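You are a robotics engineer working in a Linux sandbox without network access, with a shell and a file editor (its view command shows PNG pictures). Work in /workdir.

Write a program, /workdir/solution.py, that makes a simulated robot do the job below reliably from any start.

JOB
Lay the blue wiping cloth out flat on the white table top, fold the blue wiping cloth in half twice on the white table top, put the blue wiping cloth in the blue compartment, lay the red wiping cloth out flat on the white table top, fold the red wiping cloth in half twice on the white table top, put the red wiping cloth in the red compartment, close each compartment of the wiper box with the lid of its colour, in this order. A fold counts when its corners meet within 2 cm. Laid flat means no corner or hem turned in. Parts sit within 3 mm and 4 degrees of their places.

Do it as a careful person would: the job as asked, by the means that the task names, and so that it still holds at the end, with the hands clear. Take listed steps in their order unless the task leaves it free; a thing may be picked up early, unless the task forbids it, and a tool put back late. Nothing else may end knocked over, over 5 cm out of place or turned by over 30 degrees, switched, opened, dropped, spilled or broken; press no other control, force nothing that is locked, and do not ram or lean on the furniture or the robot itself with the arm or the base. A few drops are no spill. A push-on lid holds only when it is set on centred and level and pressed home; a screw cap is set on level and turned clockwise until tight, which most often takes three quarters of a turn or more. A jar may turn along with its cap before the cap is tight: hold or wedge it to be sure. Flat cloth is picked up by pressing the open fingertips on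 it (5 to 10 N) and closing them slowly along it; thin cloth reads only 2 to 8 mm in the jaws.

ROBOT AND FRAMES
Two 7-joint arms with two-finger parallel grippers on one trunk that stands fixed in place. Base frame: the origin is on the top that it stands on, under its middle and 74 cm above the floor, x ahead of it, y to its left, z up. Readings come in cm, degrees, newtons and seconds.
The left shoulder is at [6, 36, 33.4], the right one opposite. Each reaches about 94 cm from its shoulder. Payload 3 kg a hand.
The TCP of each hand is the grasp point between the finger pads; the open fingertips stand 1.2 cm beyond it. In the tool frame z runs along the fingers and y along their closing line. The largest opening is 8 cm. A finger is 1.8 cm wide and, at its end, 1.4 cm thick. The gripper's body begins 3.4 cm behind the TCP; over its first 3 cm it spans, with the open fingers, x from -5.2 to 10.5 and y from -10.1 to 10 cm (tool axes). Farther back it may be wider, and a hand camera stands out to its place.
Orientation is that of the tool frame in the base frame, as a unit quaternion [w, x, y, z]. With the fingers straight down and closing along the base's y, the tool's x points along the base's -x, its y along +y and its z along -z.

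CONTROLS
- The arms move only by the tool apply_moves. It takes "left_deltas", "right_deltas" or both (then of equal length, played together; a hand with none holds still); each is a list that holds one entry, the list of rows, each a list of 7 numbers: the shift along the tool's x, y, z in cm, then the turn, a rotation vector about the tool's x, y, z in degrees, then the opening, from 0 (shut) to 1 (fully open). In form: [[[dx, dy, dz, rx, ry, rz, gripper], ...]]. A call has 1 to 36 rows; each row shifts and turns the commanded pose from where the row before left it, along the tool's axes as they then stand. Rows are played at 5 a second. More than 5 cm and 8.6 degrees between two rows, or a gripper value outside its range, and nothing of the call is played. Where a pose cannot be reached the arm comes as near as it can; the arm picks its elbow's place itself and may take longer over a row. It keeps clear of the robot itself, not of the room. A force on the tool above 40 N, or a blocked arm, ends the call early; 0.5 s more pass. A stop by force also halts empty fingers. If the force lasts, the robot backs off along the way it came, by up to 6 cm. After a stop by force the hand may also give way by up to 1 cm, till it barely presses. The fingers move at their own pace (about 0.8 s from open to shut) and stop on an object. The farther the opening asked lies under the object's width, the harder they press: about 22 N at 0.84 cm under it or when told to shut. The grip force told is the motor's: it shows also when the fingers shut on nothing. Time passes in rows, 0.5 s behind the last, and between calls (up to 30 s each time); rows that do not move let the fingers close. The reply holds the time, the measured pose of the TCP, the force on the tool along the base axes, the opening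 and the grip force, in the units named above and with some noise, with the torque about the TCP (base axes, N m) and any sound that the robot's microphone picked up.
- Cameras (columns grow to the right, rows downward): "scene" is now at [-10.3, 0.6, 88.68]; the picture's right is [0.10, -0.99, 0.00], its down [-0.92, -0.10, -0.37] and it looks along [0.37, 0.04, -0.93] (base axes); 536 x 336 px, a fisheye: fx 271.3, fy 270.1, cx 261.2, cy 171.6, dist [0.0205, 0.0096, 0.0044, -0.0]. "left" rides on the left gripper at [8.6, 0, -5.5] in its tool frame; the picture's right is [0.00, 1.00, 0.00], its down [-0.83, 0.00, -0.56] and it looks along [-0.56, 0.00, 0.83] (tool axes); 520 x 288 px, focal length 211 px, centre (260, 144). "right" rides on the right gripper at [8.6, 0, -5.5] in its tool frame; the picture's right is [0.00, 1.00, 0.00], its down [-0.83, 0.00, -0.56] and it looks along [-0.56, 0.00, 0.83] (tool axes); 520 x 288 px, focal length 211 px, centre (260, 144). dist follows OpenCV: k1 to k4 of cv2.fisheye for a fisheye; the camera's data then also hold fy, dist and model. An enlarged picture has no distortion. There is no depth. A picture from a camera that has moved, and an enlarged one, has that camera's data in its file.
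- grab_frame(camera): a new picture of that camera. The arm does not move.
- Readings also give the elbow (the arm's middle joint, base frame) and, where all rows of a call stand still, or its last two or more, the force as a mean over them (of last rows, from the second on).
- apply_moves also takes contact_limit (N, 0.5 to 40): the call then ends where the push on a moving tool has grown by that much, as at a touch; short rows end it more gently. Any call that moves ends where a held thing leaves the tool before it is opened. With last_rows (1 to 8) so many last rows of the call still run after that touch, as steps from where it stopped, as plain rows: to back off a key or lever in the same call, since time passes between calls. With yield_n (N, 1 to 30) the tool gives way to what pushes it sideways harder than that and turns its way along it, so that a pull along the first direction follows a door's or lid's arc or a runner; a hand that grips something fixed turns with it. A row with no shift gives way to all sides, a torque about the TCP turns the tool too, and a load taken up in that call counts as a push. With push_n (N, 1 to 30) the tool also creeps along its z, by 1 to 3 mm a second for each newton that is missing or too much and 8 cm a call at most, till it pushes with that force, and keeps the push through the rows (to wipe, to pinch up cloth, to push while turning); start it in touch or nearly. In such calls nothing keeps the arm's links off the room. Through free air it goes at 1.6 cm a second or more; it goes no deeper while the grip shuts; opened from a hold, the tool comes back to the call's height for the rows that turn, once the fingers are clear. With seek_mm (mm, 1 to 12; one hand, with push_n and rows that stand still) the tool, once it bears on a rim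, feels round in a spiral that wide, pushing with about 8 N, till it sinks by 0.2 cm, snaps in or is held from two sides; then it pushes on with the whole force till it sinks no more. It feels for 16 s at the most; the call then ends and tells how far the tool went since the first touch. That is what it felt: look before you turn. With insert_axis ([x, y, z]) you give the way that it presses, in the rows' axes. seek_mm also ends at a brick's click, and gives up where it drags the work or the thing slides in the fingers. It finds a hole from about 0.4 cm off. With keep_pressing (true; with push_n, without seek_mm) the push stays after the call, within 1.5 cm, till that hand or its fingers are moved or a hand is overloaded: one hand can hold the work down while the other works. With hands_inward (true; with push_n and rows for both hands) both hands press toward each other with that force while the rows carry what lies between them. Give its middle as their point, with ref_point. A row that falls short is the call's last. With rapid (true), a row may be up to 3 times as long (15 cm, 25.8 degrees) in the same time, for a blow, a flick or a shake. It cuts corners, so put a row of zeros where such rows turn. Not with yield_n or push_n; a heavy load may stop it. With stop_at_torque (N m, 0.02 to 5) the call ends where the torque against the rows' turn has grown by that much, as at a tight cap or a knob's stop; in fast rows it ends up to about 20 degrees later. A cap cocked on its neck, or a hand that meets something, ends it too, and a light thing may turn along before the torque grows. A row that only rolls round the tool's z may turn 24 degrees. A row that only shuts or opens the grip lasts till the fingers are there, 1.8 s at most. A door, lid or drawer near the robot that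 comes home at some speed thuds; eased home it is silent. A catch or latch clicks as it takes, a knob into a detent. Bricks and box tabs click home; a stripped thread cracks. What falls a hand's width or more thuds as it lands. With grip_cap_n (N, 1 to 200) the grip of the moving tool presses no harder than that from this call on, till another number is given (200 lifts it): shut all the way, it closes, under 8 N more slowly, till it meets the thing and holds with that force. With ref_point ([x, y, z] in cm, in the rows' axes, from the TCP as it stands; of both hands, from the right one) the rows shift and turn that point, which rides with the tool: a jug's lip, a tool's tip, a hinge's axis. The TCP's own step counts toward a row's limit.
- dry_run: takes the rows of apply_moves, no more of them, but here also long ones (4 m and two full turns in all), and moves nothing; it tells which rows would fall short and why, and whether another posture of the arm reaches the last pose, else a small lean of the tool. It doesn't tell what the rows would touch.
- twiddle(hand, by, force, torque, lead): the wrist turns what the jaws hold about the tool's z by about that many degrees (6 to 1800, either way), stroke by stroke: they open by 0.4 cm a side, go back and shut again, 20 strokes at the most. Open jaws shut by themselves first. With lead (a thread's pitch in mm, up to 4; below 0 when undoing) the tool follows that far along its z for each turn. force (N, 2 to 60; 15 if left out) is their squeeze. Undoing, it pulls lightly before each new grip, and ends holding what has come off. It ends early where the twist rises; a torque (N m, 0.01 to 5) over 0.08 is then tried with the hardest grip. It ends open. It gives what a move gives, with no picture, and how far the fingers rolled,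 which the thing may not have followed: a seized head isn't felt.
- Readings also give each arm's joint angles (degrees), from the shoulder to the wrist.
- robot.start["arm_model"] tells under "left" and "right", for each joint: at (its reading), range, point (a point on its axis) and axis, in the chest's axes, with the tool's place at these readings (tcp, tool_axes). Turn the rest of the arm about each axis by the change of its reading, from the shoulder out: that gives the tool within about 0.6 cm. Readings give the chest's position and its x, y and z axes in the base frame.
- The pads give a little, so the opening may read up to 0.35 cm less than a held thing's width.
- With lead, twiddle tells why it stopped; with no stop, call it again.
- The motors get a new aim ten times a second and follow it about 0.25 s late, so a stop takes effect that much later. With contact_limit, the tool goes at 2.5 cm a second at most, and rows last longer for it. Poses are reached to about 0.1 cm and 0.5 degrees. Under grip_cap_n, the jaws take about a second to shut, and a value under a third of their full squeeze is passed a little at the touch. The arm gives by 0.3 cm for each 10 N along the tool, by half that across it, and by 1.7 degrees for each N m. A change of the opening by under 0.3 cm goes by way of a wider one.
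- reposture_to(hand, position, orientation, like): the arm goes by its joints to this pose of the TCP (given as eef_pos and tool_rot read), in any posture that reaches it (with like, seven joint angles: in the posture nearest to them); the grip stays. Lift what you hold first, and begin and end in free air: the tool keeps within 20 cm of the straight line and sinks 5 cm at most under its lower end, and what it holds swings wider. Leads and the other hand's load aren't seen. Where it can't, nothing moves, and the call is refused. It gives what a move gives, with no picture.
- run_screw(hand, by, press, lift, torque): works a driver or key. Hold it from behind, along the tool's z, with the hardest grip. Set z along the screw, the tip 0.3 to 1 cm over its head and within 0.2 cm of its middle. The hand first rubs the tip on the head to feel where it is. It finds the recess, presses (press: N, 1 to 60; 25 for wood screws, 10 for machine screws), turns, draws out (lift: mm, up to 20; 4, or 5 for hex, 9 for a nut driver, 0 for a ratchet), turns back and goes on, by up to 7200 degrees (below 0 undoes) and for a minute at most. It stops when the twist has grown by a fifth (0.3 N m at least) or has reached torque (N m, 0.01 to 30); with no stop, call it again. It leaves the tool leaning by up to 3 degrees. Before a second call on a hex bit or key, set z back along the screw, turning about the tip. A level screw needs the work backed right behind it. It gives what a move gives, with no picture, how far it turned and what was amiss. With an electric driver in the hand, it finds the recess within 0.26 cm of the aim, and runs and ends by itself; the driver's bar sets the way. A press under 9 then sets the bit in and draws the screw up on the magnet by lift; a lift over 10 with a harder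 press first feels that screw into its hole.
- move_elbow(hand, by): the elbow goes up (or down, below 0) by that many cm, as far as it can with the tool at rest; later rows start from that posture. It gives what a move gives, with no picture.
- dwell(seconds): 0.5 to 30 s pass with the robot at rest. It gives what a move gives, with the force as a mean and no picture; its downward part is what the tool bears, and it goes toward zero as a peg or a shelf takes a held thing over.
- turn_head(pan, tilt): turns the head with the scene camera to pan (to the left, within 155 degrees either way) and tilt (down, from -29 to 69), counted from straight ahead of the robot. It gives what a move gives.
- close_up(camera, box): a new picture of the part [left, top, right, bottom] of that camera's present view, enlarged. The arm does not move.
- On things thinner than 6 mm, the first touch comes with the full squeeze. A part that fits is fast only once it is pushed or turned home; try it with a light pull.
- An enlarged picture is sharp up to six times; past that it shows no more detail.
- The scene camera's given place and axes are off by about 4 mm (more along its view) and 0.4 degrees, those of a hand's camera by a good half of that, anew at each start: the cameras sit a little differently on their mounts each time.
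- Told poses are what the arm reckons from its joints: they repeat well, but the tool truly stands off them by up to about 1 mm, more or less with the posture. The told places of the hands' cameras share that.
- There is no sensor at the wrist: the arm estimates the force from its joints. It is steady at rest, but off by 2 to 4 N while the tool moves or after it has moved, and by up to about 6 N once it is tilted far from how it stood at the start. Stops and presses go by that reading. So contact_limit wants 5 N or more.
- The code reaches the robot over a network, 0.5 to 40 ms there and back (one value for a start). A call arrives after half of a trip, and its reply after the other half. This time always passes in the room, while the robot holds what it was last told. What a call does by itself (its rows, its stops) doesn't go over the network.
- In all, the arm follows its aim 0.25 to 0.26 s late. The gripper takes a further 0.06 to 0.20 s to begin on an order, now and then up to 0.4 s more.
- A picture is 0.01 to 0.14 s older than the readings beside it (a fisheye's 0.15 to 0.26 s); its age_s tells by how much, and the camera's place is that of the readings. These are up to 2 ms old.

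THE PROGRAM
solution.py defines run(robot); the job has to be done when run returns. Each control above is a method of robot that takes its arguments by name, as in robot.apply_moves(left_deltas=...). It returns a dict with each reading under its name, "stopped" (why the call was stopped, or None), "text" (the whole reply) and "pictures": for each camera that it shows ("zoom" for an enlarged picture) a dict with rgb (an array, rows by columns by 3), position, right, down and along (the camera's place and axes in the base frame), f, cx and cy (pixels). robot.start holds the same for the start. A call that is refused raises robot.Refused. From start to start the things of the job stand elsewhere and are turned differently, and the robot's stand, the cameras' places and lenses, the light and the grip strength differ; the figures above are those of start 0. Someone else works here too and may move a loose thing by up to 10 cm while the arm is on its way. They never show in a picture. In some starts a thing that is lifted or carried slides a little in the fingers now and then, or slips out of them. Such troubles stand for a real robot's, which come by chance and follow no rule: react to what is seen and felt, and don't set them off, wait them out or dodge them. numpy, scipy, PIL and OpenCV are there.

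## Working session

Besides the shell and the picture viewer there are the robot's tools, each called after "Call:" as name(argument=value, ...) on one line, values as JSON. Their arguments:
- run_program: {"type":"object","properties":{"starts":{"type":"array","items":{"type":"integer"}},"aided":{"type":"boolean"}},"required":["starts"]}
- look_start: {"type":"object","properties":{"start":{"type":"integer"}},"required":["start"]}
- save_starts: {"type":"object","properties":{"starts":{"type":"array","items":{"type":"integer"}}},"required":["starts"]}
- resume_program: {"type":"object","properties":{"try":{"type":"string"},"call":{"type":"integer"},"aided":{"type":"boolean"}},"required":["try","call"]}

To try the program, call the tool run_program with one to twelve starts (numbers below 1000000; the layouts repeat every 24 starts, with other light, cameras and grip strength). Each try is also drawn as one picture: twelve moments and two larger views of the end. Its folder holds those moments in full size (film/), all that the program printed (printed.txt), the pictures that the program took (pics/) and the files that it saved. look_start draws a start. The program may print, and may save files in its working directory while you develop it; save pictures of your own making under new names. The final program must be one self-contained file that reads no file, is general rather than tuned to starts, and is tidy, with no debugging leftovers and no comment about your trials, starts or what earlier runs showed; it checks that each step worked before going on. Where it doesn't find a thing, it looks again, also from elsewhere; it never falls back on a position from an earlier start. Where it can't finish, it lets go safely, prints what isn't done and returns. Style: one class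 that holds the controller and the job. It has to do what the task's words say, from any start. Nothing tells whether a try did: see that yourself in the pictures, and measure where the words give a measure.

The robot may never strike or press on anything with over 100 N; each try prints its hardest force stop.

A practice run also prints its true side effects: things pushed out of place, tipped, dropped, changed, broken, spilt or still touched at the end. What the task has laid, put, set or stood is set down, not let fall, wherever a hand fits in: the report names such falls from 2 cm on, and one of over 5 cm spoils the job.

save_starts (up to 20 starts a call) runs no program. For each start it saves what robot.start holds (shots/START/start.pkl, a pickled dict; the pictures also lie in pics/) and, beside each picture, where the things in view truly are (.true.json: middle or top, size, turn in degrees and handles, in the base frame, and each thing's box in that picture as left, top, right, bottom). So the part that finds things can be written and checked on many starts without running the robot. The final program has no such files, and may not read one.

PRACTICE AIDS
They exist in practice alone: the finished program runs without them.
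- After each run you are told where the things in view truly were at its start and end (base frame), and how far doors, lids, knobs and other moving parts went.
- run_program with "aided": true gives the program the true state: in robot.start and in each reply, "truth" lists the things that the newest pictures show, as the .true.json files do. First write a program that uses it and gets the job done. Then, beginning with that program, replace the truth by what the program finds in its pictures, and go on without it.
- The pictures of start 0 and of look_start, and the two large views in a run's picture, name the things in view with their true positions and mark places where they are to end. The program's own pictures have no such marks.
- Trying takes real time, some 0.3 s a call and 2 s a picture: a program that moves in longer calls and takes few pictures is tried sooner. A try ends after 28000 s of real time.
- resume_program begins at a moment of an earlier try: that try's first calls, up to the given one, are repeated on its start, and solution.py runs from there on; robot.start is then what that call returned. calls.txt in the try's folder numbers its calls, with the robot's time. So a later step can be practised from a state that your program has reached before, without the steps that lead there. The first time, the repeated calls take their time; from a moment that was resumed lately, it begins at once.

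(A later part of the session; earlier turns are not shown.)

```bash
cd /workdir && wc -l core.py dev.py && cat core.py | sed -n 1,420p
```

```text
 1113 core.py
  140 dev.py
 1253 total
"""Flatten, fold and stow two wiping cloths, then close the wiper box with its two lids."""
import re
from contextlib import suppress
from itertools import chain, product
from types import SimpleNamespace

import cv2
import numpy as np
from scipy.spatial.transform import Rotation

HANDS = ("right", "left")
COLOURS = ("blue", "red")
SIDE = {"right": -1, "left": 1}
SHOULDER = {"right": np.array([6.0, -36.0]), "left": np.array([6.0, 36.0])}
PARK = {"right": (53, -44), "left": (47, 62)}
REST_POSTURE = [-15, 10, 0, 135, 0, 35, -105]
AHEAD, LEFT = np.eye(2)
WAYS = np.array([(1, 0), (0, 1), (-1, 0), (0, -1)])
CLOTH, CELL = 30.0, 5.0         # side of a cloth and of one square of its check, cm
OPENING, RIM, PITCH = 18.4, 5.0, 19.6       # a compartment: inner side, wall height, distance to the other one
LID, LID_TOP, SEATED = 19.0, 0.95, 5.25     # a lid: side, height of its plate on the table and on the box
TOUCH = 1.4                     # height of the TCP when the fingertips meet one layer of cloth
GIVE = 0.03                     # how far an arm gives along its tool, cm for each newton
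JUT = 2.1                       # how far the spine of a folded cloth is slid out past the table to be taken
EMPTY = 0.08                    # shut jaws that read less than this hold nothing
ROUNDS = 45                     # steps that are tried on one cloth before it is given up
# The way of the TCP that trails a hanging cloth out on the table: distance before the end, and height.
TRAIL = ((46.5, 39), (39, 35.8), (30, 29), (19.5, 20.5), (11.2, 12.7), (5.5, 6), (3, 2.7), (0, 2.7))
# The way of the right TCP that turns a cloth folded once until one end juts out past the table: x, y, yaw, lean.
SWING = ((-11, 0, 0, 20), (-11, 0, 22, 20), (-11, 0, 45, 20), (-9, 0, 68, 15), (-4, 0, 90, 10), (0.5, -0.5, 90, 10))
# The way of the outer fingertips that scoop up that end: distance past the table, height, and opening of the jaws.
SCOOP = ((3.5, 4, 8), (3.5, -3.6, 8), (0.5, -3.6, 8), (0.5, -1, 5), (0.5, 0.4, 3.5), (0.1, 0.9, 0))
# The way of the TCPs that turn it over like a page: distance past the table, height and lean.
PAGE = ((5, 4, 15), (8.3, 6, 5), (5, 9, 5), (0.5, 11.5, 0), (-4.5, 12.5, -5), (-9.5, 10.5, -15))
# The way of the TCP that lays a folded cloth into a compartment: distance past its middle, and height.
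STOW_LAY = ((-24, 4.5), (-18, 4.5), (-12, 9.5), (-7, 9.5), (-2, 8), (3.2, 5.3), (2.4, 3.3))


def unit(vector):
    return np.asarray(vector, float) / (np.linalg.norm(vector) + 1e-9)


def across(vector):
    return np.array([-vector[1], vector[0]])


def bearing(vector):
    return np.degrees(np.arctan2(vector[1], vector[0]))


def heading(degrees):
    return np.array([np.cos(np.radians(degrees)), np.sin(np.radians(degrees))])


def nearest_turn(angle, to, period):
    return (angle - to + period / 2) % period - period / 2 + to


def disc(size):
    return cv2.getStructuringElement(cv2.MORPH_ELLIPSE, (int(size) | 1, int(size) | 1))


def pose(xy=(np.nan, np.nan), z=np.nan, yaw=np.nan, lean=(np.nan, np.nan), gap=np.nan):
    """A waypoint; what is left out stays as it is. lean tips the wrist that way, in degrees."""
    return np.array([*xy, z, yaw, *lean, gap], float)


def attitude(waypoint):
    """The tool's orientation at a waypoint: fingers down, turned by yaw, then leant."""
    return (Rotation.from_rotvec([-waypoint[5], waypoint[4], 0], degrees=True)
            * Rotation.from_euler("z", waypoint[3], degrees=True) * Rotation.from_quat([0, 1, 0, 0]))


class WiperJob:
    """The controller of the robot and the job that it does."""

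    def __init__(self, robot):
        self.robot = robot
        self.state = dict(robot.start)
        self.aim = {hand: pose(yaw=0, gap=8) for hand in HANDS}
        for hand in HANDS:
            self.adopt_pose(hand)
        self.scene = None                   # the newest picture of the scene camera
        self.scene_shift = np.zeros(2)      # error of the scene camera on the table, from the hand cameras
        self.hand_errors = {hand: np.zeros(3) for hand in HANDS}    # of each hand's camera, along its own axes
        self.seats = {}                     # where each compartment was last seen
        self.lids, self.lid_rests = {}, {}  # where each lid was last set down, and where it lay at first
        self.table_end = None               # x of the far edge of the table
        self.held_edge = np.zeros(2)        # the way that the edge last held points, as the cloth was laid down
        self.chance = np.random.default_rng(0)      # varies the choice among pinches that are about as good

    @property
    def box_side(self):
        """y of the box wall that faces the cloths."""
        return min(seat.middle[1] for seat in self.seats.values()) - PITCH / 2

    @property
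    def lane(self):
        """y of the middle of the place where cloths are worked."""
        return self.box_side - 31

    # ------------------------------------------------------------------ motion

    def call(self, control, **arguments):
        reply = getattr(self.robot, control)(**arguments)
        self.state.update(reply)
        return reply

    def position(self, hand):
        return np.array(self.state[hand + "_eef_pos"], float)

    def width(self, hand):
        return self.state[hand + "_gripper_width"]

    def adopt_pose(self, hand):
        """Take the measured pose as the one that the next rows start from."""
        turn = Rotation.from_quat(np.roll(self.state[hand + "_tool_rot"], -1))
        up = turn.apply([0, 0, -1])
        lean = unit(up[:2]) * np.degrees(np.arccos(min(1.0, up[2])))
        upright = Rotation.from_rotvec([lean[1], -lean[0], 0], degrees=True) * turn
        yaw = nearest_turn(bearing(upright.apply([-1, 0, 0])), self.aim[hand][3], 360)
        place = self.position(hand)
        self.aim[hand] = pose(place[:2], place[2], yaw, lean, self.aim[hand][6])

    def move(self, paths, step=4.8, hold=0, **options):
        """Lead the hands through their waypoints in step with each other; tell whether they arrived."""
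        tracks = {hand: [self.aim[hand]] for hand in paths}
        for index in range(max(map(len, paths.values()))):
            goals, count = {}, 1
            for hand, path in paths.items():
                last, goal = tracks[hand][-1], path[min(index, len(path) - 1)]
                goals[hand] = np.where(np.isnan(goal), last, goal)
                change = goals[hand] - last
                count = max(count, np.linalg.norm(change[:3]) / step, np.linalg.norm(change[3:6]) / 7.5,
                            -change[6] / (2.5 * step))
            for hand, track in tracks.items():
                track.extend(np.linspace(track[-1], goals[hand], int(np.ceil(count)) + 1)[1:])
        tracks = {hand: np.array(track + track[-1:] * hold) for hand, track in tracks.items()}
        while True:
            done, stopped = self.play({hand: track[:37] for hand, track in tracks.items()}, options)
            tracks = {hand: track[done:] for hand, track in tracks.items()}
            if stopped and not ("left the tool" in stopped and self.holding(paths)):
                return False
            if all(len(track) == 1 for track in tracks.values()):
                return True
            if stopped:         # only a spare pleat has slid out of the jaws
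                return self.move({hand: track[1:] for hand, track in tracks.items()}, step, **options)

    def play(self, tracks, options):
        """Play one call's worth of poses; give the number of rows done, and the reason if they ended short."""
        rows = {hand + "_deltas": [[[*attitude(a).inv().apply(b[:3] - a[:3]).tolist(),
                                     *(attitude(a).inv() * attitude(b)).as_rotvec(degrees=True).tolist(),
                                     float(np.clip(b[6] / 8, 0, 1))] for a, b in zip(track, track[1:])]]
                for hand, track in tracks.items()}
        stopped = self.call("apply_moves", **rows, **options)["stopped"]
        last_row = re.search(r"row (\d+)", stopped or "")
        done = min(int(last_row[1]) if last_row else 36, *(len(track) - 1 for track in tracks.values()))
        short = [hand for hand, track in tracks.items() if np.linalg.norm(track[-1, :3] - self.position(hand)) > 1.5]
        for hand, track in tracks.items():
            self.aim[hand] = track[done]
            if stopped or hand in short:
                self.adopt_pose(hand)
        return done, stopped or ("fell short" if short else None)

    @staticmethod
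    def easy_lean(hand, xy):
        """Near its own shoulder an arm reaches the table only with the wrist leant outward."""
        outward = xy - SHOULDER[hand]
        return unit(outward) * np.clip(2.5 * (33 - np.linalg.norm(outward)), 0, 38)

    def arc(self, hand, goal, clear):
        """Waypoints that lift a hand to a clear height and swing it round its shoulder to the goal."""
        start = self.aim[hand].copy()
        start[2] = max(start[2], clear)
        goal = np.where(np.isnan(goal), start, goal)
        first, last = start[:2] - SHOULDER[hand], goal[:2] - SHOULDER[hand]
        shares = np.linspace(0, 1, 2 + int(abs(bearing(last) - bearing(first)) // 25))
        path = [start + share * (goal - start) for share in shares]
        for share, point in zip(shares, path):
            reach = np.interp(share, [0, 1], [np.linalg.norm(first), np.linalg.norm(last)])
            point[:2] = SHOULDER[hand] + reach * heading(np.interp(share, [0, 1], [bearing(first), bearing(last)]))
        return path

    def travel(self, goals, clear=10):
        """Go through free air. Rows are steps, so a long way ends a little off; the next ones start from the true place."""
        arrived = self.move({hand: self.arc(hand, goal, clear) for hand, goal in goals.items()})
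        for hand in goals:
            self.aim[hand][:3] = self.position(hand)
        return arrived

    def park(self):
        """Take both open hands out of the scene camera's way, with the elbows in their rest posture."""
        self.let_go()
        goals = {hand: pose(PARK[hand], 17, -90 * SIDE[hand], (0, 0), 4) for hand in HANDS}
        away = {hand: goal for hand, goal in goals.items() if np.abs(self.aim[hand] - goal).max() > 1}
        if away and not self.travel(away):
            for hand in away:       # an arm that is caught near the trunk comes free outward
                outward = unit(self.aim[hand][:2] - SHOULDER[hand])
                self.move({hand: [pose(SHOULDER[hand] + 50 * outward, 17, lean=(0, 0))]})
                self.travel({hand: goals[hand]})
        for hand, goal in goals.items():
            astray = np.linalg.norm(self.position(hand) - goal[:3]) > 2
            if (astray or abs(self.state[hand + "_joint angles"][2]) > 20) and self.position(hand)[2] > RIM + 8:
                with suppress(self.robot.Refused):
                    self.call("reposture_to", hand=hand, position=goal[:3].tolist(),
                              orientation=np.roll(attitude(goal).as_quat(), 1).tolist(), like=REST_POSTURE)
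                    self.aim[hand] = goal
                    self.adopt_pose(hand)

    # ------------------------------------------------------------------ pictures

    @staticmethod
    def project(camera, points):
        rays = np.asarray(points, float) - camera["position"]
        x, y, z = rays @ camera["right"], rays @ camera["down"], rays @ camera["along"]
        if camera.get("model") == "fisheye":
            radius = np.hypot(x, y) + 1e-9
            angle = np.arctan2(radius, z)
            scale = angle * np.polyval([*camera["dist"][::-1], 1], angle ** 2) / radius
        else:
            scale = 1 / np.maximum(z, 1e-3)
        return np.stack([camera["cx"] + camera["f"] * x * scale,
                         camera["cy"] + camera.get("fy", camera["f"]) * y * scale], -1)

    def picture(self, name, box=None):
        """A new picture, enlarged if a part is given, with the known error of its camera taken out."""
        if box is None:
            camera = dict(self.call("grab_frame", camera=name)["pictures"][name])
        else:
            camera = dict(self.call("close_up", camera=name, box=[int(value) for value in box])["pictures"]["zoom"])
        axes = [camera[key] for key in ("right", "down", "along")]
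        camera["position"] = camera["position"] + self.hand_errors.get(name, np.zeros(3)) @ axes
        return camera

    def enlarge(self, name, camera, outline, margin):
        """A new picture of the part of that camera's view in which this outline on the table lies."""
        pixels = self.project(camera, np.c_[outline, np.zeros(len(outline))])
        size = np.array(camera["rgb"].shape[1::-1])
        half = min(np.ptp(pixels, axis=0).max() / 2 + margin, size[1] / 2)
        middle = np.clip((pixels.min(0) + pixels.max(0)) / 2, half, size - half)
        return self.picture(name, (*(middle - half), *(middle + half)))

    def centre_camera(self, hand):
        """The two fingers mirror each other: where their axis lies in the picture tells how far aside the camera sits."""
        camera = self.picture(hand)
        column, row = self.project(camera, self.position(hand))
        band = camera["rgb"][int(row) - 12:int(row) + 25].astype(np.float32).mean(2)
        edges = np.abs(cv2.Sobel(np.log(band + 10), -1, 1, 0))
        match = cv2.matchTemplate(edges[:, 110:-110], cv2.flip(edges[:, 140:-140], 1), cv2.TM_CCOEFF_NORMED)
        axis = (edges.shape[1] - 1 + match.argmax() - 30) / 2
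        depth = (self.position(hand) - camera["position"]) @ camera["along"]
        self.hand_errors[hand][0] += (column - axis) * depth / camera["f"]

    def top_view(self, camera, low, high, scale, height=0.2, shift=(0, 0)):
        """The picture drawn onto a level plane; columns run along x and rows along y, scale a cm."""
        x, y = np.meshgrid(*(np.arange(low[k], high[k], 1 / scale) - shift[k] for k in (0, 1)))
        pixels = self.project(camera, np.stack([x, y, np.full_like(x, height)], -1)).astype(np.float32)
        image = cv2.remap(np.ascontiguousarray(camera["rgb"]), pixels, None, cv2.INTER_LINEAR)
        image = cv2.GaussianBlur(image.astype(np.float32), (0, 0), 0.07 * scale)
        bright = image.max(2)
        table = (bright - image.min(2) < 0.25 * bright) & (bright > 30)
        white = np.median(image[table & (bright >= np.median(bright[table]))], 0) if table.any() else 160
        return SimpleNamespace(image=image / white, low=np.asarray(low, float), scale=scale, height=height)

    @staticmethod
    def tint(view, colour):
        """How blue or how red each pixel is, whatever its brightness."""
        red, green, blue = np.moveaxis(view.image, 2, 0)
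        strong, weak = (blue, red) if colour == "blue" else (red, np.maximum(green, blue))
        return (strong - weak) / (strong + weak + 0.1)

    def painted(self, view, colour, least):
        """Where a view has at least that much of the colour, with lettering and thin lines closed over."""
        mask = (self.tint(view, colour) > least).astype(np.uint8)
        mask = cv2.morphologyEx(mask, cv2.MORPH_CLOSE, disc(1.1 * view.scale))
        return cv2.morphologyEx(mask, cv2.MORPH_OPEN, disc(1.5 * view.scale))

    @staticmethod
    def sample(view, layer, points):
        """A layer of a view at these points of the table; zero outside of the view."""
        x, y = np.moveaxis(np.round((points - view.low) * view.scale).astype(int), -1, 0)
        inside = (x >= 0) & (y >= 0) & (x < layer.shape[1]) & (y < layer.shape[0])
        return layer[y * inside, x * inside] * inside

    @staticmethod
    def outlines(view, mask, least):
        """The outlines, in cm, of the patches of a mask that cover at least that area; largest first."""
        contours = cv2.findContours(mask.astype(np.uint8), cv2.RETR_LIST, cv2.CHAIN_APPROX_NONE)[0]
        outlines = [(contour[:, 0] / view.scale + view.low).astype(np.float32) for contour in contours]
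        return sorted((line for line in outlines if cv2.contourArea(line) >= least), key=cv2.contourArea, reverse=True)

    def survey(self):
        """Take a scene picture; find the box and the far edge of the table in it, which bound the work place."""
        self.scene = self.picture("scene")
        view = self.top_view(self.scene, (5, 10), (70, 80), 3, 0.4, self.scene_shift)
        blues, reds = ([np.percentile(line, 90, axis=0) - OPENING / 2 + 0.2
                        for line in self.outlines(view, self.painted(view, colour, 0.3), 120)] for colour in COLOURS)
        pairs = [pair for pair in product(blues, reds) if np.linalg.norm(pair[0] - pair[1] - PITCH * AHEAD) < 5]
        if not pairs:
            return False
        if not self.seats or all(np.linalg.norm(self.seats[colour].middle - middle) > 2.5
                                 for colour, middle in zip(COLOURS, pairs[0])):
            self.seats = {colour: SimpleNamespace(middle=middle, angle=0.0) for colour, middle in zip(COLOURS, pairs[0])}
        if self.table_end is None:
            self.table_end = self.far_edge(self.scene, (50, self.lane - 20), (75, self.lane + 25), 4)
        return True

    def far_edge(self, camera, low, high, scale):
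        """The x within that window where the white of the table falls off."""
        bright = np.median(self.top_view(camera, low, high, scale, height=0).image.mean(2), 0)
        return low[0] + (np.argmax(bright[:-4] - bright[4:]) + 2) / scale

    # ------------------------------------------------------------------ seeing cloth

    def mark_cloth(self, view, colour):
        """Add to a view where the cloth is, and where it is without the white lines of its check."""
        tint = self.tint(view, colour)
        view.mask = cv2.morphologyEx((tint > 0.2).astype(np.uint8), cv2.MORPH_CLOSE, disc(1.1 * view.scale))
        plain = (tint > 0.2) & (tint > 0.72 * cv2.morphologyEx(tint, cv2.MORPH_CLOSE, disc(1.3 * view.scale)))
        view.plain = cv2.morphologyEx(plain.astype(np.uint8), cv2.MORPH_OPEN, disc(0.7 * view.scale))
        return view

    def rough_outline(self, colour):
        view = self.top_view(self.scene, (5, -60), (self.table_end + 5, self.box_side - 0.5), 3, shift=self.scene_shift)
        outlines = self.outlines(view, self.mark_cloth(view, colour).mask, 40)
        return outlines[0] if outlines else None

    def find_cloth(self, colour):
        """A sharp top view of the cloth with its outline and its flat facets, or None."""
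        for pan in (None, -35, 25, 0):
            if pan is not None:
                self.call("turn_head", pan=pan, tilt=58)
            self.survey()
            outline = self.rough_outline(colour)
            if outline is None:
                continue
            low, high = outline.min(0) - 4, outline.max(0) + 4
            zoom = self.enlarge("scene", self.scene, outline - self.scene_shift, 10)
            height = np.interp(cv2.contourArea(outline), [230, 430, 800], [1.0, 0.5, 0.2])
            cloth = self.read_cloth(self.top_view(zoom, low, high, 10, height, self.scene_shift), colour)
            if cloth:
                return cloth
        return None

    def read_cloth(self, view, colour):
        outlines = self.outlines(view, self.mark_cloth(view, colour).mask, 40)
        if not outlines:
            return None
        moments = cv2.moments(outlines[0])
        view.colour, view.outline, view.area = colour, outlines[0], moments["m00"]
        view.middle = np.array([moments["m10"], moments["m01"]]) / moments["m00"]
        view.facets = self.facets(view)
        return view

    def facets(self, view):
        """The flat pieces of a cloth, largest first: whole squares of the check that share one lattice."""
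        squares = []
        for outline in self.outlines(view, view.plain, 12):
            middle, sides, angle = cv2.minAreaRect(outline)
            whole = 3.5 < min(sides) and max(sides) < 5.4 and cv2.contourArea(outline) > 0.8 * sides[0] * sides[1]
            if whole and middle[0] < self.table_end - 2.5:
                squares.append((np.array(middle), angle))
        facets = []
        while squares:
            found = [(*squares.pop(), (0, 0))]
            for middle, angle, cell in found:
                for turn, (di, dj) in enumerate(WAYS):
                    expected = middle + CELL * heading(angle + 90 * turn)
                    for index, (other, other_angle) in enumerate(squares):
                        other_angle = nearest_turn(other_angle, angle, 90)
                        if np.linalg.norm(other - expected) < 0.9 and abs(other_angle - angle) < 12:
                            found.append((squares.pop(index)[0], other_angle, (cell[0] + di, cell[1] + dj)))
                            break
            middles, angles, cells = (np.array(column) for column in zip(*found))
            seen, ideal = (middles - middles.mean(0)) @ [1, 1j], (cells - cells.mean(0)) @ [1, 1j]
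            first = heading(np.angle(seen @ ideal.conj(), deg=True) if len(found) > 1 else angles[0])
            axes = np.array([first, across(first)])
            facets.append(SimpleNamespace(axes=axes, cells=cells, middles=middles,
                                          origin=middles.mean(0) - CELL * cells.mean(0) @ axes))
        return sorted(facets, key=lambda facet: -len(facet.cells))

    def borders_table(self, cloth, middle, outward):
        """Whether bare table lies beyond that side of a square of the check."""
        band = [middle + depth * outward + along * across(outward) for depth in (3.2, 4.2) for along in (-1.5, 0, 1.5)]
        return self.sample(cloth, cloth.mask, np.array(band)).sum() <= 1

    def hems(self, cloth):
        """Stretches of the outline that run along a row of flat squares; free counts the squares that reach it."""
        hems = []
        for facet, way in product(cloth.facets, WAYS):
            outward = way @ facet.axes
            row = facet.middles[facet.cells @ way == (facet.cells @ way).max()]
            places = (cloth.outline - row.mean(0)) @ np.transpose([outward, across(outward)])
            places = np.roll(places, -np.argmin(np.hypot(places[:, 0] - CELL / 2, 4 * places[:, 1])), 0)
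            astray = np.abs(places[:, 0] - places[0, 0]) > 1.6 + 0.12 * np.abs(places[:, 1])
            if 1 < places[0, 0] < 7 and astray.any():
                hems.append(SimpleNamespace(middle=row.mean(0), outward=outward, squares=len(row),
                                            places=places[np.arange(-np.argmax(astray[::-1]), np.argmax(astray))],
                                            free=sum(self.borders_table(cloth, middle, outward) for middle in row)))
        return hems

    def rectangle(self, cloth, cells):
        """Where the largest facet lies if it spans that many squares, and how far the outline strays from that."""
        if not cloth.facets:
            return None
        facet = cloth.facets[0]
        span = np.ptp(facet.cells, axis=0) + 1
        if sorted(span) != sorted(cells):
            return None
        middle = facet.origin + CELL * (facet.cells.min(0) + facet.cells.max(0)) / 2 @ facet.axes
        border = [np.roll([side, along], k) for k in (0, 1) for side in (-1, 1) for along in np.linspace(-1, 1, 31)]
        border = middle + (border * (span * CELL / 2 - 0.25)) @ facet.axes
        # Hems stand up a little, so the scene camera sees them farther off than the squares.
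        depths = np.array([cv2.pointPolygonTest(cloth.outline, tuple(point + 0.3 * AHEAD), True) for point in border])
        return SimpleNamespace(middle=middle, axes=facet.axes[np.argsort(-span)], squares=len(facet.cells),
                               border=border, depths=depths, lack=-depths.min(), excess=depths.max())

    def fits(self, cloth, cells, lack, excess):
        """Whether the cloth lies as a rectangle of that many squares, with its edge no farther in or out than that."""
        shape = self.rectangle(cloth, cells)
```

```bash
cd /workdir && sed -n 420,800p core.py
```

```text
        shape = self.rectangle(cloth, cells)
        return bool(shape) and shape.squares >= 0.83 * np.prod(cells) and shape.lack < lack and shape.excess < excess

    def jutting_strip(self, cloth):
        """The near end and the way of a cloth that is neatly folded once and juts out past the table; else None."""
        strip = self.rectangle(cloth, (5, 3))
        if not strip or strip.squares < 12:
            return None
        strip.way = strip.axes[0] * np.sign(strip.axes[0][0])
        strip.end = strip.middle - 12.3 * strip.way
        strip.jut = strip.end[0] + 29.6 - self.table_end
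        sides = [strip.end + 26 * strip.way + side * across(strip.way) for side in (-7.25, 7.25)]
        depths = np.r_[strip.depths[(strip.border - strip.middle) @ strip.way < 12],
                       [cv2.pointPolygonTest(cloth.outline, tuple(point), True) for point in sides]]
        strip.stray = np.abs(depths).max()
        return strip if abs(bearing(strip.way)) < 5 and 1.2 < strip.jut < 3.3 and strip.stray < 1.4 else None

    def read_pad(self, view):
        """The top of a cloth folded twice: a square whose four white lines run on between eight more plain ones."""
        lines = [np.roll([side, along], k) for k in (0, 1) for side in (-2.5, 2.5) for along in np.linspace(-5.3, 5.3, 25)]
        insides = list(product((-4.8, -3.8, 0, 3.8, 4.8), repeat=2))
        far_from_lines = cv2.erode(view.plain, disc(1.3 * view.scale))
        for facet in view.facets:
            for middle in facet.middles:
                if (self.sample(view, far_from_lines, middle + lines @ facet.axes).mean() < 0.05
                        and self.sample(view, view.plain, middle + insides @ facet.axes).mean() > 0.9):
                    return SimpleNamespace(middle=middle, axes=facet.axes, colour=view.colour)
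        return None

    def look_aslant(self, hand, corner, outward):
        """A picture of a hand's camera from beyond that corner, in which whatever stands up seems to lie farther in."""
        self.move({hand: self.arc(hand, pose(corner + 7 * outward, 15, bearing(-outward), (0, 0), 8), 15)}, hold=2)
        return self.picture(hand)

    def corner_shortfall(self, cloth):
        """How much the far right corner of a flat cloth curls up. Both folds leave it on top, with nothing to weigh it down."""
        square = self.rectangle(cloth, (6, 6))
        corner = max(square.border, key=lambda point: point @ (AHEAD - LEFT))
        outward = unit(corner - square.middle)
        camera = self.look_aslant("right", corner, outward)
        seen = self.read_cloth(self.top_view(camera, corner - 12, corner + 12, 10), cloth.colour)
        if not seen or not seen.facets:
            return 0
        inner = min(seen.facets[0].middles, key=lambda middle: np.linalg.norm(middle - corner + 10.25 * outward))
        return 10.25 - ((seen.outline - inner) @ outward).max()

    def corner_tips(self, camera, corner, outward, colour):
        """Where the left hand sees the tips of a folded cloth on the table: that of the top layer, and the outermost."""
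        zoom = self.enlarge("left", camera, corner - outward + 4 * WAYS, 20)
        view = self.top_view(zoom, corner - outward - 4, corner - outward + 4, 20)
        tint, edges = self.tint(view, colour), view.scale * np.hypot(*np.gradient(np.log(view.image.min(2) + 0.15)))
        top = cv2.morphologyEx(((tint > 0.15) & (edges < 0.6)).astype(np.uint8), cv2.MORPH_OPEN, disc(21))
        whole = cv2.morphologyEx(((tint > 0.07) | (edges > 0.8)).astype(np.uint8), cv2.MORPH_CLOSE, disc(11))
        return [line[np.argmax(line @ outward)] + blur * outward
                for mask, blur in ((top, 0.8), (whole, -0.4)) for line in self.outlines(view, mask, 2)[:1]]

    def corner_gap(self, pad, above):
        """How far the top corner of a folded cloth is from the bottom one; a second view gives its height."""
        outward = unit(across(pad.way) - pad.way)
        corner = pad.middle + 10.3 * outward
        first = self.corner_tips(above, corner, outward, pad.colour)
        aslant = self.look_aslant("left", corner, outward)
        second = self.corner_tips(aslant, corner, outward, pad.colour)
        if len(first + second) < 4:
            return np.inf
        slopes = [(camera["position"][:2] - corner) / camera["position"][2] for camera in (above, aslant)]
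        height = (first[0] - second[0]) @ outward / ((slopes[1] - slopes[0]) @ outward) + 0.15
        return np.linalg.norm([*(second[0] + height * slopes[1] - second[1]), height])

    def neat_pad(self, cloth):
        """Where the cloth lies if it is folded twice, to a clean square whose corners meet; else None."""
        above = self.look_down(cloth.middle)
        view = self.top_view(above, cloth.middle - 12, cloth.middle + 12, 10, 0.9)
        pad = self.read_cloth(view, cloth.colour) and self.read_pad(view)
        if not pad:
            return None
        pad.way = max(*pad.axes, *-pad.axes, key=lambda axis: axis @ AHEAD)
        places = (view.outline - pad.middle) @ np.transpose([pad.way, across(pad.way)])
        spine = places[:, 0].max()      # what the upper half has too much here, the lower half lacks at the hems
        pad.jut = pad.middle[0] + spine - self.table_end
        clean = spine < 7.6 and np.abs(places).max() < 8.6
        return pad if clean and self.corner_gap(pad, above) < 1.9 else None

    # ------------------------------------------------------------------ handling cloth

    def grasp_pose(self, hand, xy, closing, yaw_near=None, lean=(0, 0), gap=4):
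        """The pose above a pinch that closes along that line, or None where the hand cannot work."""
        yaw = nearest_turn(bearing(closing) - 90, -70 * SIDE[hand] if yaw_near is None else yaw_near, 180)
        body = max((x * heading(yaw) + y * across(heading(yaw)))[1] for x in (-10.5, 5.2) for y in (-10, 10))
        easy = self.easy_lean(hand, xy)
        if (not 19 < np.linalg.norm(xy - SHOULDER[hand]) < 76 or abs(easy @ unit(closing)) > 12
                or xy[0] > self.table_end - 2 or xy[1] + body > self.box_side):
            return None
        return pose(xy, 10, yaw, easy @ heading(yaw) * heading(yaw) + lean, gap)

    def sight_cloth(self, hand, cloth):
        """A top view by the hand's camera, with how well it knows the cloth again and how far off from where it was seen."""
        xy = self.aim[hand][:2]
        view = self.mark_cloth(self.top_view(self.picture(hand), xy - 7, xy + 6.95, 10, cloth.height), cloth.colour)
        expected = cv2.getRectSubPix(cloth.plain.astype(np.float32), (190, 190), tuple((xy - 0.05 - cloth.low) * 10))
        blurred = [cv2.GaussianBlur(layer.astype(np.float32), (0, 0), 2.5) for layer in (expected, view.plain)]
        match = cv2.resize(cv2.matchTemplate(*blurred, cv2.TM_CCOEFF_NORMED), (255, 255), interpolation=cv2.INTER_CUBIC)
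        _, view.likeness, _, place = cv2.minMaxLoc(match)
        view.shift = (127 - np.array(place)) / 50
        return view

    def line_offset(self, view, colour, spot, closing):
        """How far from the spot, along the closing line, the white line lies that runs between the fingers."""
        offsets = np.linspace(-0.9, 0.9, 37)
        points = spot + offsets[:, None] * closing + np.linspace(-0.5, 0.5, 9)[:, None, None] * across(closing)
        tints = self.sample(view, self.tint(view, colour), points).mean(0)
        return np.average(offsets, weights=np.maximum(np.median(tints) - tints, 1e-3) ** 2)

    def true_spots(self, grasps, cloth, on_line):
        """Where the hands' cameras see the spots that were chosen in a view of the cloth; None if it has moved."""
        views = {hand: self.sight_cloth(hand, cloth) for hand in grasps}
        best = max(views.values(), key=lambda view: view.likeness)
        if best.likeness < 0.7 or min(view.likeness for view in views.values()) < 0.55:
            return None
        self.scene_shift = np.clip(self.scene_shift + 0.7 * best.shift, -3, 3)
        spots = {}
        for hand, view in views.items():
            closing = across(heading(grasps[hand][3]))
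            spot = grasps[hand][:2] + best.shift + (view.likeness > 0.9) * (view.shift - best.shift) @ closing * closing
            spots[hand] = spot + (on_line and self.line_offset(view, cloth.colour, spot, closing)) * closing
        return spots

    def pinch(self, grasps, cloth=None, thickness=0.0, force=8, slowly=False):
        """Press the open fingertips on the cloth and shut them; with a view of it, check and trim the aim first."""
        if not self.travel(grasps):
            return False
        spots = self.true_spots(grasps, cloth, slowly) if cloth else {hand: grasp[:2] for hand, grasp in grasps.items()}
        if not spots:
            return False
        hover = TOUCH + thickness + 0.8
        self.move({hand: [pose(xy, hover + 2), pose(z=hover)] for hand, xy in spots.items()}, step=3, hold=1)
        self.press(spots, TOUCH + thickness, force)
        self.shut(grasps, slowly)
        self.move({hand: [pose(z=self.position(hand)[2] + 1.5, gap=0)] for hand in grasps})
        return self.holding(grasps)

    def press(self, spots, height, force):
        """Lower hands that hover over these spots to that height, and on until each bears with about that force."""
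        def load(hand):
            give = self.position(hand)[2] - self.aim[hand][2]
            return (give / GIVE + self.state[hand + "_wrist_force"][2]) / 2

        for hand in spots:
            self.aim[hand][:3] = self.position(hand) - (0, 0, GIVE * max(0, self.state[hand + "_wrist_force"][2] - 4))
        wanted = {hand: force + np.clip(load(hand), -2, 2) for hand in spots}
        steps = {hand: self.aim[hand][2] - height if load(hand) < 5 else 0 for hand in spots}
        for _ in range(6):
            self.move({hand: [pose(xy, max(0.8, self.aim[hand][2] - steps[hand]))] for hand, xy in spots.items()}, step=0.3)
            steps = {hand: (wanted[hand] - load(hand)) * GIVE * 1.2 for hand in spots}
            if all(abs(step) < 0.08 for step in steps.values()):
                break

    def shut(self, hands, slowly):
        """Shut the jaws, and ease off where that presses too hard. Rows at rest wait for the fingers, which is slower."""
        def strokes():
            return int(max(0, *map(self.width, hands)) / 0.65) + 1

        changes = {hand: pose((0, 0), 0 if slowly else 0.03, 0, (0, 0), -self.aim[hand][6]) for hand in hands}
        paths = {hand: self.aim[hand] + np.linspace(0, change, strokes() + 1) for hand, change in changes.items()}
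        for _ in range(7):
            if self.move({hand: path[-strokes():] for hand, path in paths.items()}):
                break
            for path in paths.values():
                path[:, 2] += 0.05

    def holding(self, hands):
        return all(self.width(hand) > EMPTY for hand in hands)

    def let_go(self):
        """Set whatever the hands still hold down on the work place, and open them."""
        shut = [hand for hand in HANDS if self.aim[hand][6] < 1]
        if not shut:
            return
        if any(self.holding([hand]) and self.aim[hand][2] > 7 for hand in shut):
            shift = (self.table_end - 20, self.lane) - np.mean([self.aim[hand][:2] for hand in shut], 0)
            self.move({hand: [pose(self.aim[hand][:2] + shift), pose(z=5)] for hand in shut}, step=3)
        self.move({hand: [pose(gap=6), pose(z=max(self.aim[hand][2], 10))] for hand in shut})

    def lead_pair(self, stations, splay=0, **options):
        """Lead both hands, as far apart as they are, through poses of their middle; at a yaw of 0 they stand abreast."""
        apart = self.aim["left"][:2] - self.aim["right"][:2]
        half = np.linalg.norm(apart) / 2 - 0.05
        paths = {hand: [] for hand in HANDS}
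        for station, hand in product(stations, HANDS):
            outward = SIDE[hand] * across(heading(station[3]))
            yaw = self.aim[hand][3] + station[3] - bearing(-across(apart))
            paths[hand].append(pose(station[:2] + half * outward, station[2], yaw, station[4:6] + splay * outward, station[6]))
        return self.move(paths, **options)

    def carry_pair(self, goal, splay=0):
        """Lift what both hands hold and carry it, evenly taut, to that pose of their middle."""
        start = (self.aim["left"] + self.aim["right"]) / 2
        start[3] = bearing(across(self.aim["right"][:2] - self.aim["left"][:2]))
        stations = np.linspace(start, goal, 7)
        stations[:, :2] = start[:2] + np.linspace(0, 1, 7)[:, None] ** 1.5 * (goal - start)[:2]
        stations[:, 2] = np.interp(range(7), [0, 4], [start[2], goal[2]])
        return self.lead_pair(stations[1:], splay, hold=3) and self.holding(HANDS)

    def release_pair(self, station, way, splay):
        """Open both hands and move them on, so that the rear fingers stroke the pinched edge flat; then lift them."""
        self.held_edge = way
        lean = min(0, 1.5 * station[4:6] @ way) * way
        stations = [pose(station[:2] + ahead * way, station[2] + rise, station[3], lean + share * (station[4:6] - lean), 3.2)
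                    for ahead, rise, share in ((0.5, 0, 1), (3, -0.2, 0.4), (6, -0.3, 0), (5, 5, 0), (-8, 8, 0))]
        return self.lead_pair(stations[:3], splay, step=1.3) and self.lead_pair(stations[3:], splay)

    def draw_in(self, length, y, onward, splay=0):
        """Let that length of cloth hang just past the table's far edge and draw it in: the edge wipes its hems out."""
        edge = np.array([self.table_end, y])
        above = pose(edge + 4 * AHEAD, length + 3.5, 0, (-10, 0), 0)
        ramp = ((4, 0.65 * length), (-0.1 * length, 0.4 * length), (-0.5 * length, 2.6 + 0.08 * length))
        stations = [pose(edge + x * AHEAD, z, 0, (-20, 0), 0) for x, z in ramp] + onward
        if self.carry_pair(above, splay) and self.lead_pair(stations, splay, step=2.5) and self.holding(HANDS):
            return True
        # Whichever hand still has the cloth must haul all of it up, or it would slide off the table.
        inward = (self.table_end - 20 - (self.aim["left"][0] + self.aim["right"][0]) / 2) * AHEAD
        self.move({hand: [pose(self.aim[hand][:2] + inward, 36, lean=SIDE[hand] * splay * LEFT)] for hand in HANDS}, step=3)
        return False

    def spread(self, length, height, y, splay=0):
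        """Lay out the cloth that both hands hold. Near the trunk the wrists have to lean away from it."""
        end = pose((self.table_end - length - 4, y), height, 0, (np.interp(length, [13, 27], [-20, 8]), 0), 0)
        return self.draw_in(length, y, [end], splay) and self.release_pair(end, -AHEAD, splay)

    @staticmethod
    def arm_room(right, left):
        """How near either hand comes to the line from the other shoulder to its hand."""
        shares = np.linspace(0, 1, 40)[:, None]
        return min(np.linalg.norm(SHOULDER[hand] + shares * (own - SHOULDER[hand]) - other, axis=1).min()
                   for hand, own, other in (("right", right, left), ("left", left, right)))

    def hem_plan(self, hem):
        """Pinches for both hands on a hem, as clear of its ends as there is room; None if there is too little."""
        outs, alongs = hem.places.T
        for inset in (4.7, 3.5, 2.3):
            ends = [np.argmin(np.abs(alongs - end) - 0.2 * outs) for end in (alongs.min() + inset, alongs.max() - inset)]
            spots = [hem.middle + (min(outs[end], 2.3 if hem.free else 7) - 0.9) * hem.outward
                     + alongs[end] * across(hem.outward) for end in ends]
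            right, left = max(spots, spots[::-1], key=lambda pair: self.arm_room(*pair))
            room, along = self.arm_room(right, left), unit(left - right)
            splay = np.clip(2 * (21 - room), 0, 15)
            yaw = nearest_turn(bearing(along), 90, 360)
            grasps = {hand: self.grasp_pose(hand, xy, hem.outward, yaw - 90 - 90 * SIDE[hand], SIDE[hand] * splay * along)
                      for hand, xy in zip(HANDS, (right, left))}
            needed = 12 if along[1] > 0.5 and right[0] + left[0] > 72 else 13.8
            if room > needed and all(grasp is not None for grasp in grasps.values()):
                worth = np.ptp(alongs) + hem.squares + 2 * hem.free + 2 * along[1] - 6 * hem.outward @ self.held_edge
                return SimpleNamespace(grasps=grasps, splay=splay, worth=worth)
        return None

    def tip_grasp(self, hand, cloth, origin, least=0):
        """A pinch behind the tip that lies farthest from the origin, by choice a sharp and flat one; or None."""
        choices = []
        for tip in cv2.convexHull(cv2.approxPolyDP(cloth.outline, 1.0, True))[:, 0]:
            ring = tip + 4 * heading(np.arange(0, 360, 5)).T
            covered = ring[self.sample(cloth, cloth.mask, ring) > 0]
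            if len(covered) < 6:
                continue
            inward = unit(covered.mean(0) - tip)
            spot = tip + 3.2 * inward
            # Cloth rises between the fingers best when they close along its weave.
            weave = [axis for facet in cloth.facets for axis in facet.axes
                     if np.linalg.norm(facet.middles - spot, axis=1).min() < 2]
            closing = max(weave, key=lambda axis: abs(axis @ across(inward)), default=across(inward))
            grasp = self.grasp_pose(hand, spot, closing, self.outward_yaw(hand, inward))
            if grasp is not None and np.linalg.norm(spot - origin) > least:
                worth = np.linalg.norm(tip - origin) + 4 * bool(weave) - 0.12 * max(18, len(covered))
                choices.append((worth + 2 * self.chance.random(), grasp))
        return max(choices, key=lambda choice: choice[0], default=(0, None))[1]

    @staticmethod
    def outward_yaw(hand, inward):
        """The yaw that has the hand's camera over the tip of the cloth, as far as the wrist turns."""
        return -SIDE[hand] * np.clip(nearest_turn(-SIDE[hand] * bearing(inward), 70, 360), 20, 120)

    def pinch_tip(self, hand, cloth, origin, least=0):
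        """Pinch a tip of the cloth, and try it again with wider jaws if they come up empty."""
        grasp = self.tip_grasp(hand, cloth, origin, least)
        return grasp is not None and any(self.pinch({hand: np.r_[grasp[:6], gap]}, thickness=0.2) for gap in (4, 5.5))

    def open_up(self, cloth):
        """Trail the cloth out from one of its tips; unless that frees a hem, spread it between this tip and its tail."""
        if not self.pinch_tip("right", cloth, cloth.middle + 3 * self.held_edge):
            return False
        end = np.array([self.table_end - 16, self.lane - 25])
        trail = [pose(end + before * LEFT, height) for before, height in TRAIL]
        hang = [pose(np.maximum(self.aim["right"][:2], (44, -np.inf)), 20, lean=(0, 0)),
                pose(end + 25 * LEFT, 43, 90), pose(trail[0][:2], 41)]
        if not (self.move({"right": hang}, step=4, hold=4) and self.move({"right": trail}, step=3.5)):
            return False
        self.held_edge = -LEFT
        cloth = self.find_cloth(cloth.colour)
        if not cloth or any(hem.free > 2 and self.hem_plan(hem) for hem in self.hems(cloth)):
            return True
        if not self.pinch_tip("left", cloth, end, 15):
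            return False
        apart = np.linalg.norm(self.aim["left"][:2] - end)
        return self.spread(np.interp(apart, [25, 35], [27, 21]), 2.8, self.lane + 1)

    def stroke(self, cloth):
        """Stroke outward over each place where the edge of a nearly flat cloth is turned in."""
        square, done = self.rectangle(cloth, (6, 6)), []
        for depth, point in sorted(zip(square.depths, square.border), key=lambda entry: entry[0]):
            if depth > -1.2 or any(np.linalg.norm(point - other) < 8 for other in done):
                continue
            done.append(point)
            outward = unit(point - square.middle)
            hand = min(HANDS, key=lambda hand: abs(np.linalg.norm(point - SHOULDER[hand]) - 50))
            start = self.grasp_pose(hand, point - min(16, 5 - 2 * depth) * outward, across(outward), gap=0)
            if start is not None and self.travel({hand: start}):
                self.move({hand: [pose(z=TOUCH + 1)]})
                self.move({hand: [pose(z=TOUCH + 0.2), pose(point + outward), pose(z=3)]}, step=0.8)
            self.park()
        return bool(done)

    def clear_work_place(self, colour, cloth):
        """Set the other cloth aside if it is in the way and there is room; tell whether anything was tried."""
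        outline = self.rough_outline(colour)
        aside = np.array([self.table_end - 17, self.lane - 42])
        if outline is None or not ((outline[:, 0] > 18) & (outline[:, 1] > self.lane - 26)).any():
            return False
        if cloth.outline[:, 1].min() < self.lane - 31 or cloth.middle[1] < self.lane - 12:
            return False
        spot = outline.mean(0)
        spot = SHOULDER["right"] + unit(spot - SHOULDER["right"]) * max(21, np.linalg.norm(spot - SHOULDER["right"]))
        if self.pinch({"right": self.grasp_pose("right", spot, across(spot - SHOULDER["right"]), 40, gap=7)}, thickness=0.4, force=3):
            via = SHOULDER["right"] + 24 * AHEAD
            self.move({"right": [pose(z=12), pose(via, 14, 0, self.easy_lean("right", via) * 1.2),
                                 pose(aside + 4 * AHEAD, 14, lean=(0, 0)), pose(aside, 5)]})
        return True

    def smooth(self, cloth, afresh, misses):
        """Spread the cloth from a hem, by choice the one across from the last; else open it up."""
        plans = list(filter(None, map(self.hem_plan, self.hems(cloth))))
        if not plans or afresh:
            return self.open_up(cloth)
        plan = max(plans, key=lambda plan: plan.worth + (5 + 10 * misses) * self.chance.random())
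        return self.pinch(plan.grasps, cloth) and self.spread(27, 2.4, self.lane + 3.5, plan.splay)

    def crease_grasps(self, cloth):
        """Pinches for both hands on the ends of the flat cloth's middle line; None if there is no room for them."""
        square = self.rectangle(cloth, (6, 6))
        crease = max(*square.axes, *-square.axes, key=lambda axis: axis @ LEFT)
        grasps = {hand: self.grasp_pose(hand, square.middle + 13.2 * SIDE[hand] * crease, across(crease),
                                        bearing(crease) - 90 - 90 * SIDE[hand], gap=3.8) for hand in HANDS}
        return grasps if all(grasp is not None for grasp in grasps.values()) else None

    def fold_once(self, cloth):
        """Lift the flat cloth by its middle line, lay both halves down together and swing one end out past the table."""
        edge = np.array([self.table_end, self.lane + 6])
        swing = [pose(edge + (x, y) + 13.2 * (across(heading(yaw)) - LEFT), 2.6, yaw, -lean * heading(yaw), 0)
                 for x, y, yaw, lean in SWING]
        return (self.pinch(self.crease_grasps(cloth), cloth, slowly=True)
                and self.draw_in(13, edge[1], swing) and self.release_pair(swing[-1], -LEFT, 0))

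    def scoop(self, y):
        """The poses that bring the outer finger up from under cloth that juts out past the table, and shut the jaws."""
        lean, stations = 38, []
        for *tip, gap in SCOOP:
            x, z = tip + 1.15 * heading(90 - lean) - gap / 2 * heading(-lean)
            stations.append(pose((self.table_end + x, y), z, 0, (lean, 0), gap))
        return stations

    def strip_bounds(self, colour, middle):
        """Least and greatest x and y of the left half of the strip round that point, seen from the left hand."""
        view = self.top_view(self.picture("left"), middle - (6, -2), middle + (6, 12), 10, 0.4)
        outlines = self.outlines(view, self.mark_cloth(view, colour).mask, 8)
        return np.percentile(outlines[0], (10, 90), axis=0) if outlines else np.full((2, 2), np.inf)

    def fold_again(self, strip, colour):
        """Scoop up both layers of the end that juts out past the table, and lay it onto the other end."""
        splay, edge = 16, np.array([self.table_end, (strip.end + 28 * strip.way)[1]])
        self.travel({hand: pose(edge + 6.2 * SIDE[hand] * LEFT, 10, -90 * SIDE[hand], splay * SIDE[hand] * LEFT, 8)
                     for hand in HANDS})
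        far_end = self.strip_bounds(colour, edge - 2 * AHEAD)[1] - 7.4 * LEFT
        if np.abs(far_end - edge - 1.7 * AHEAD).max() > 1.2:
```

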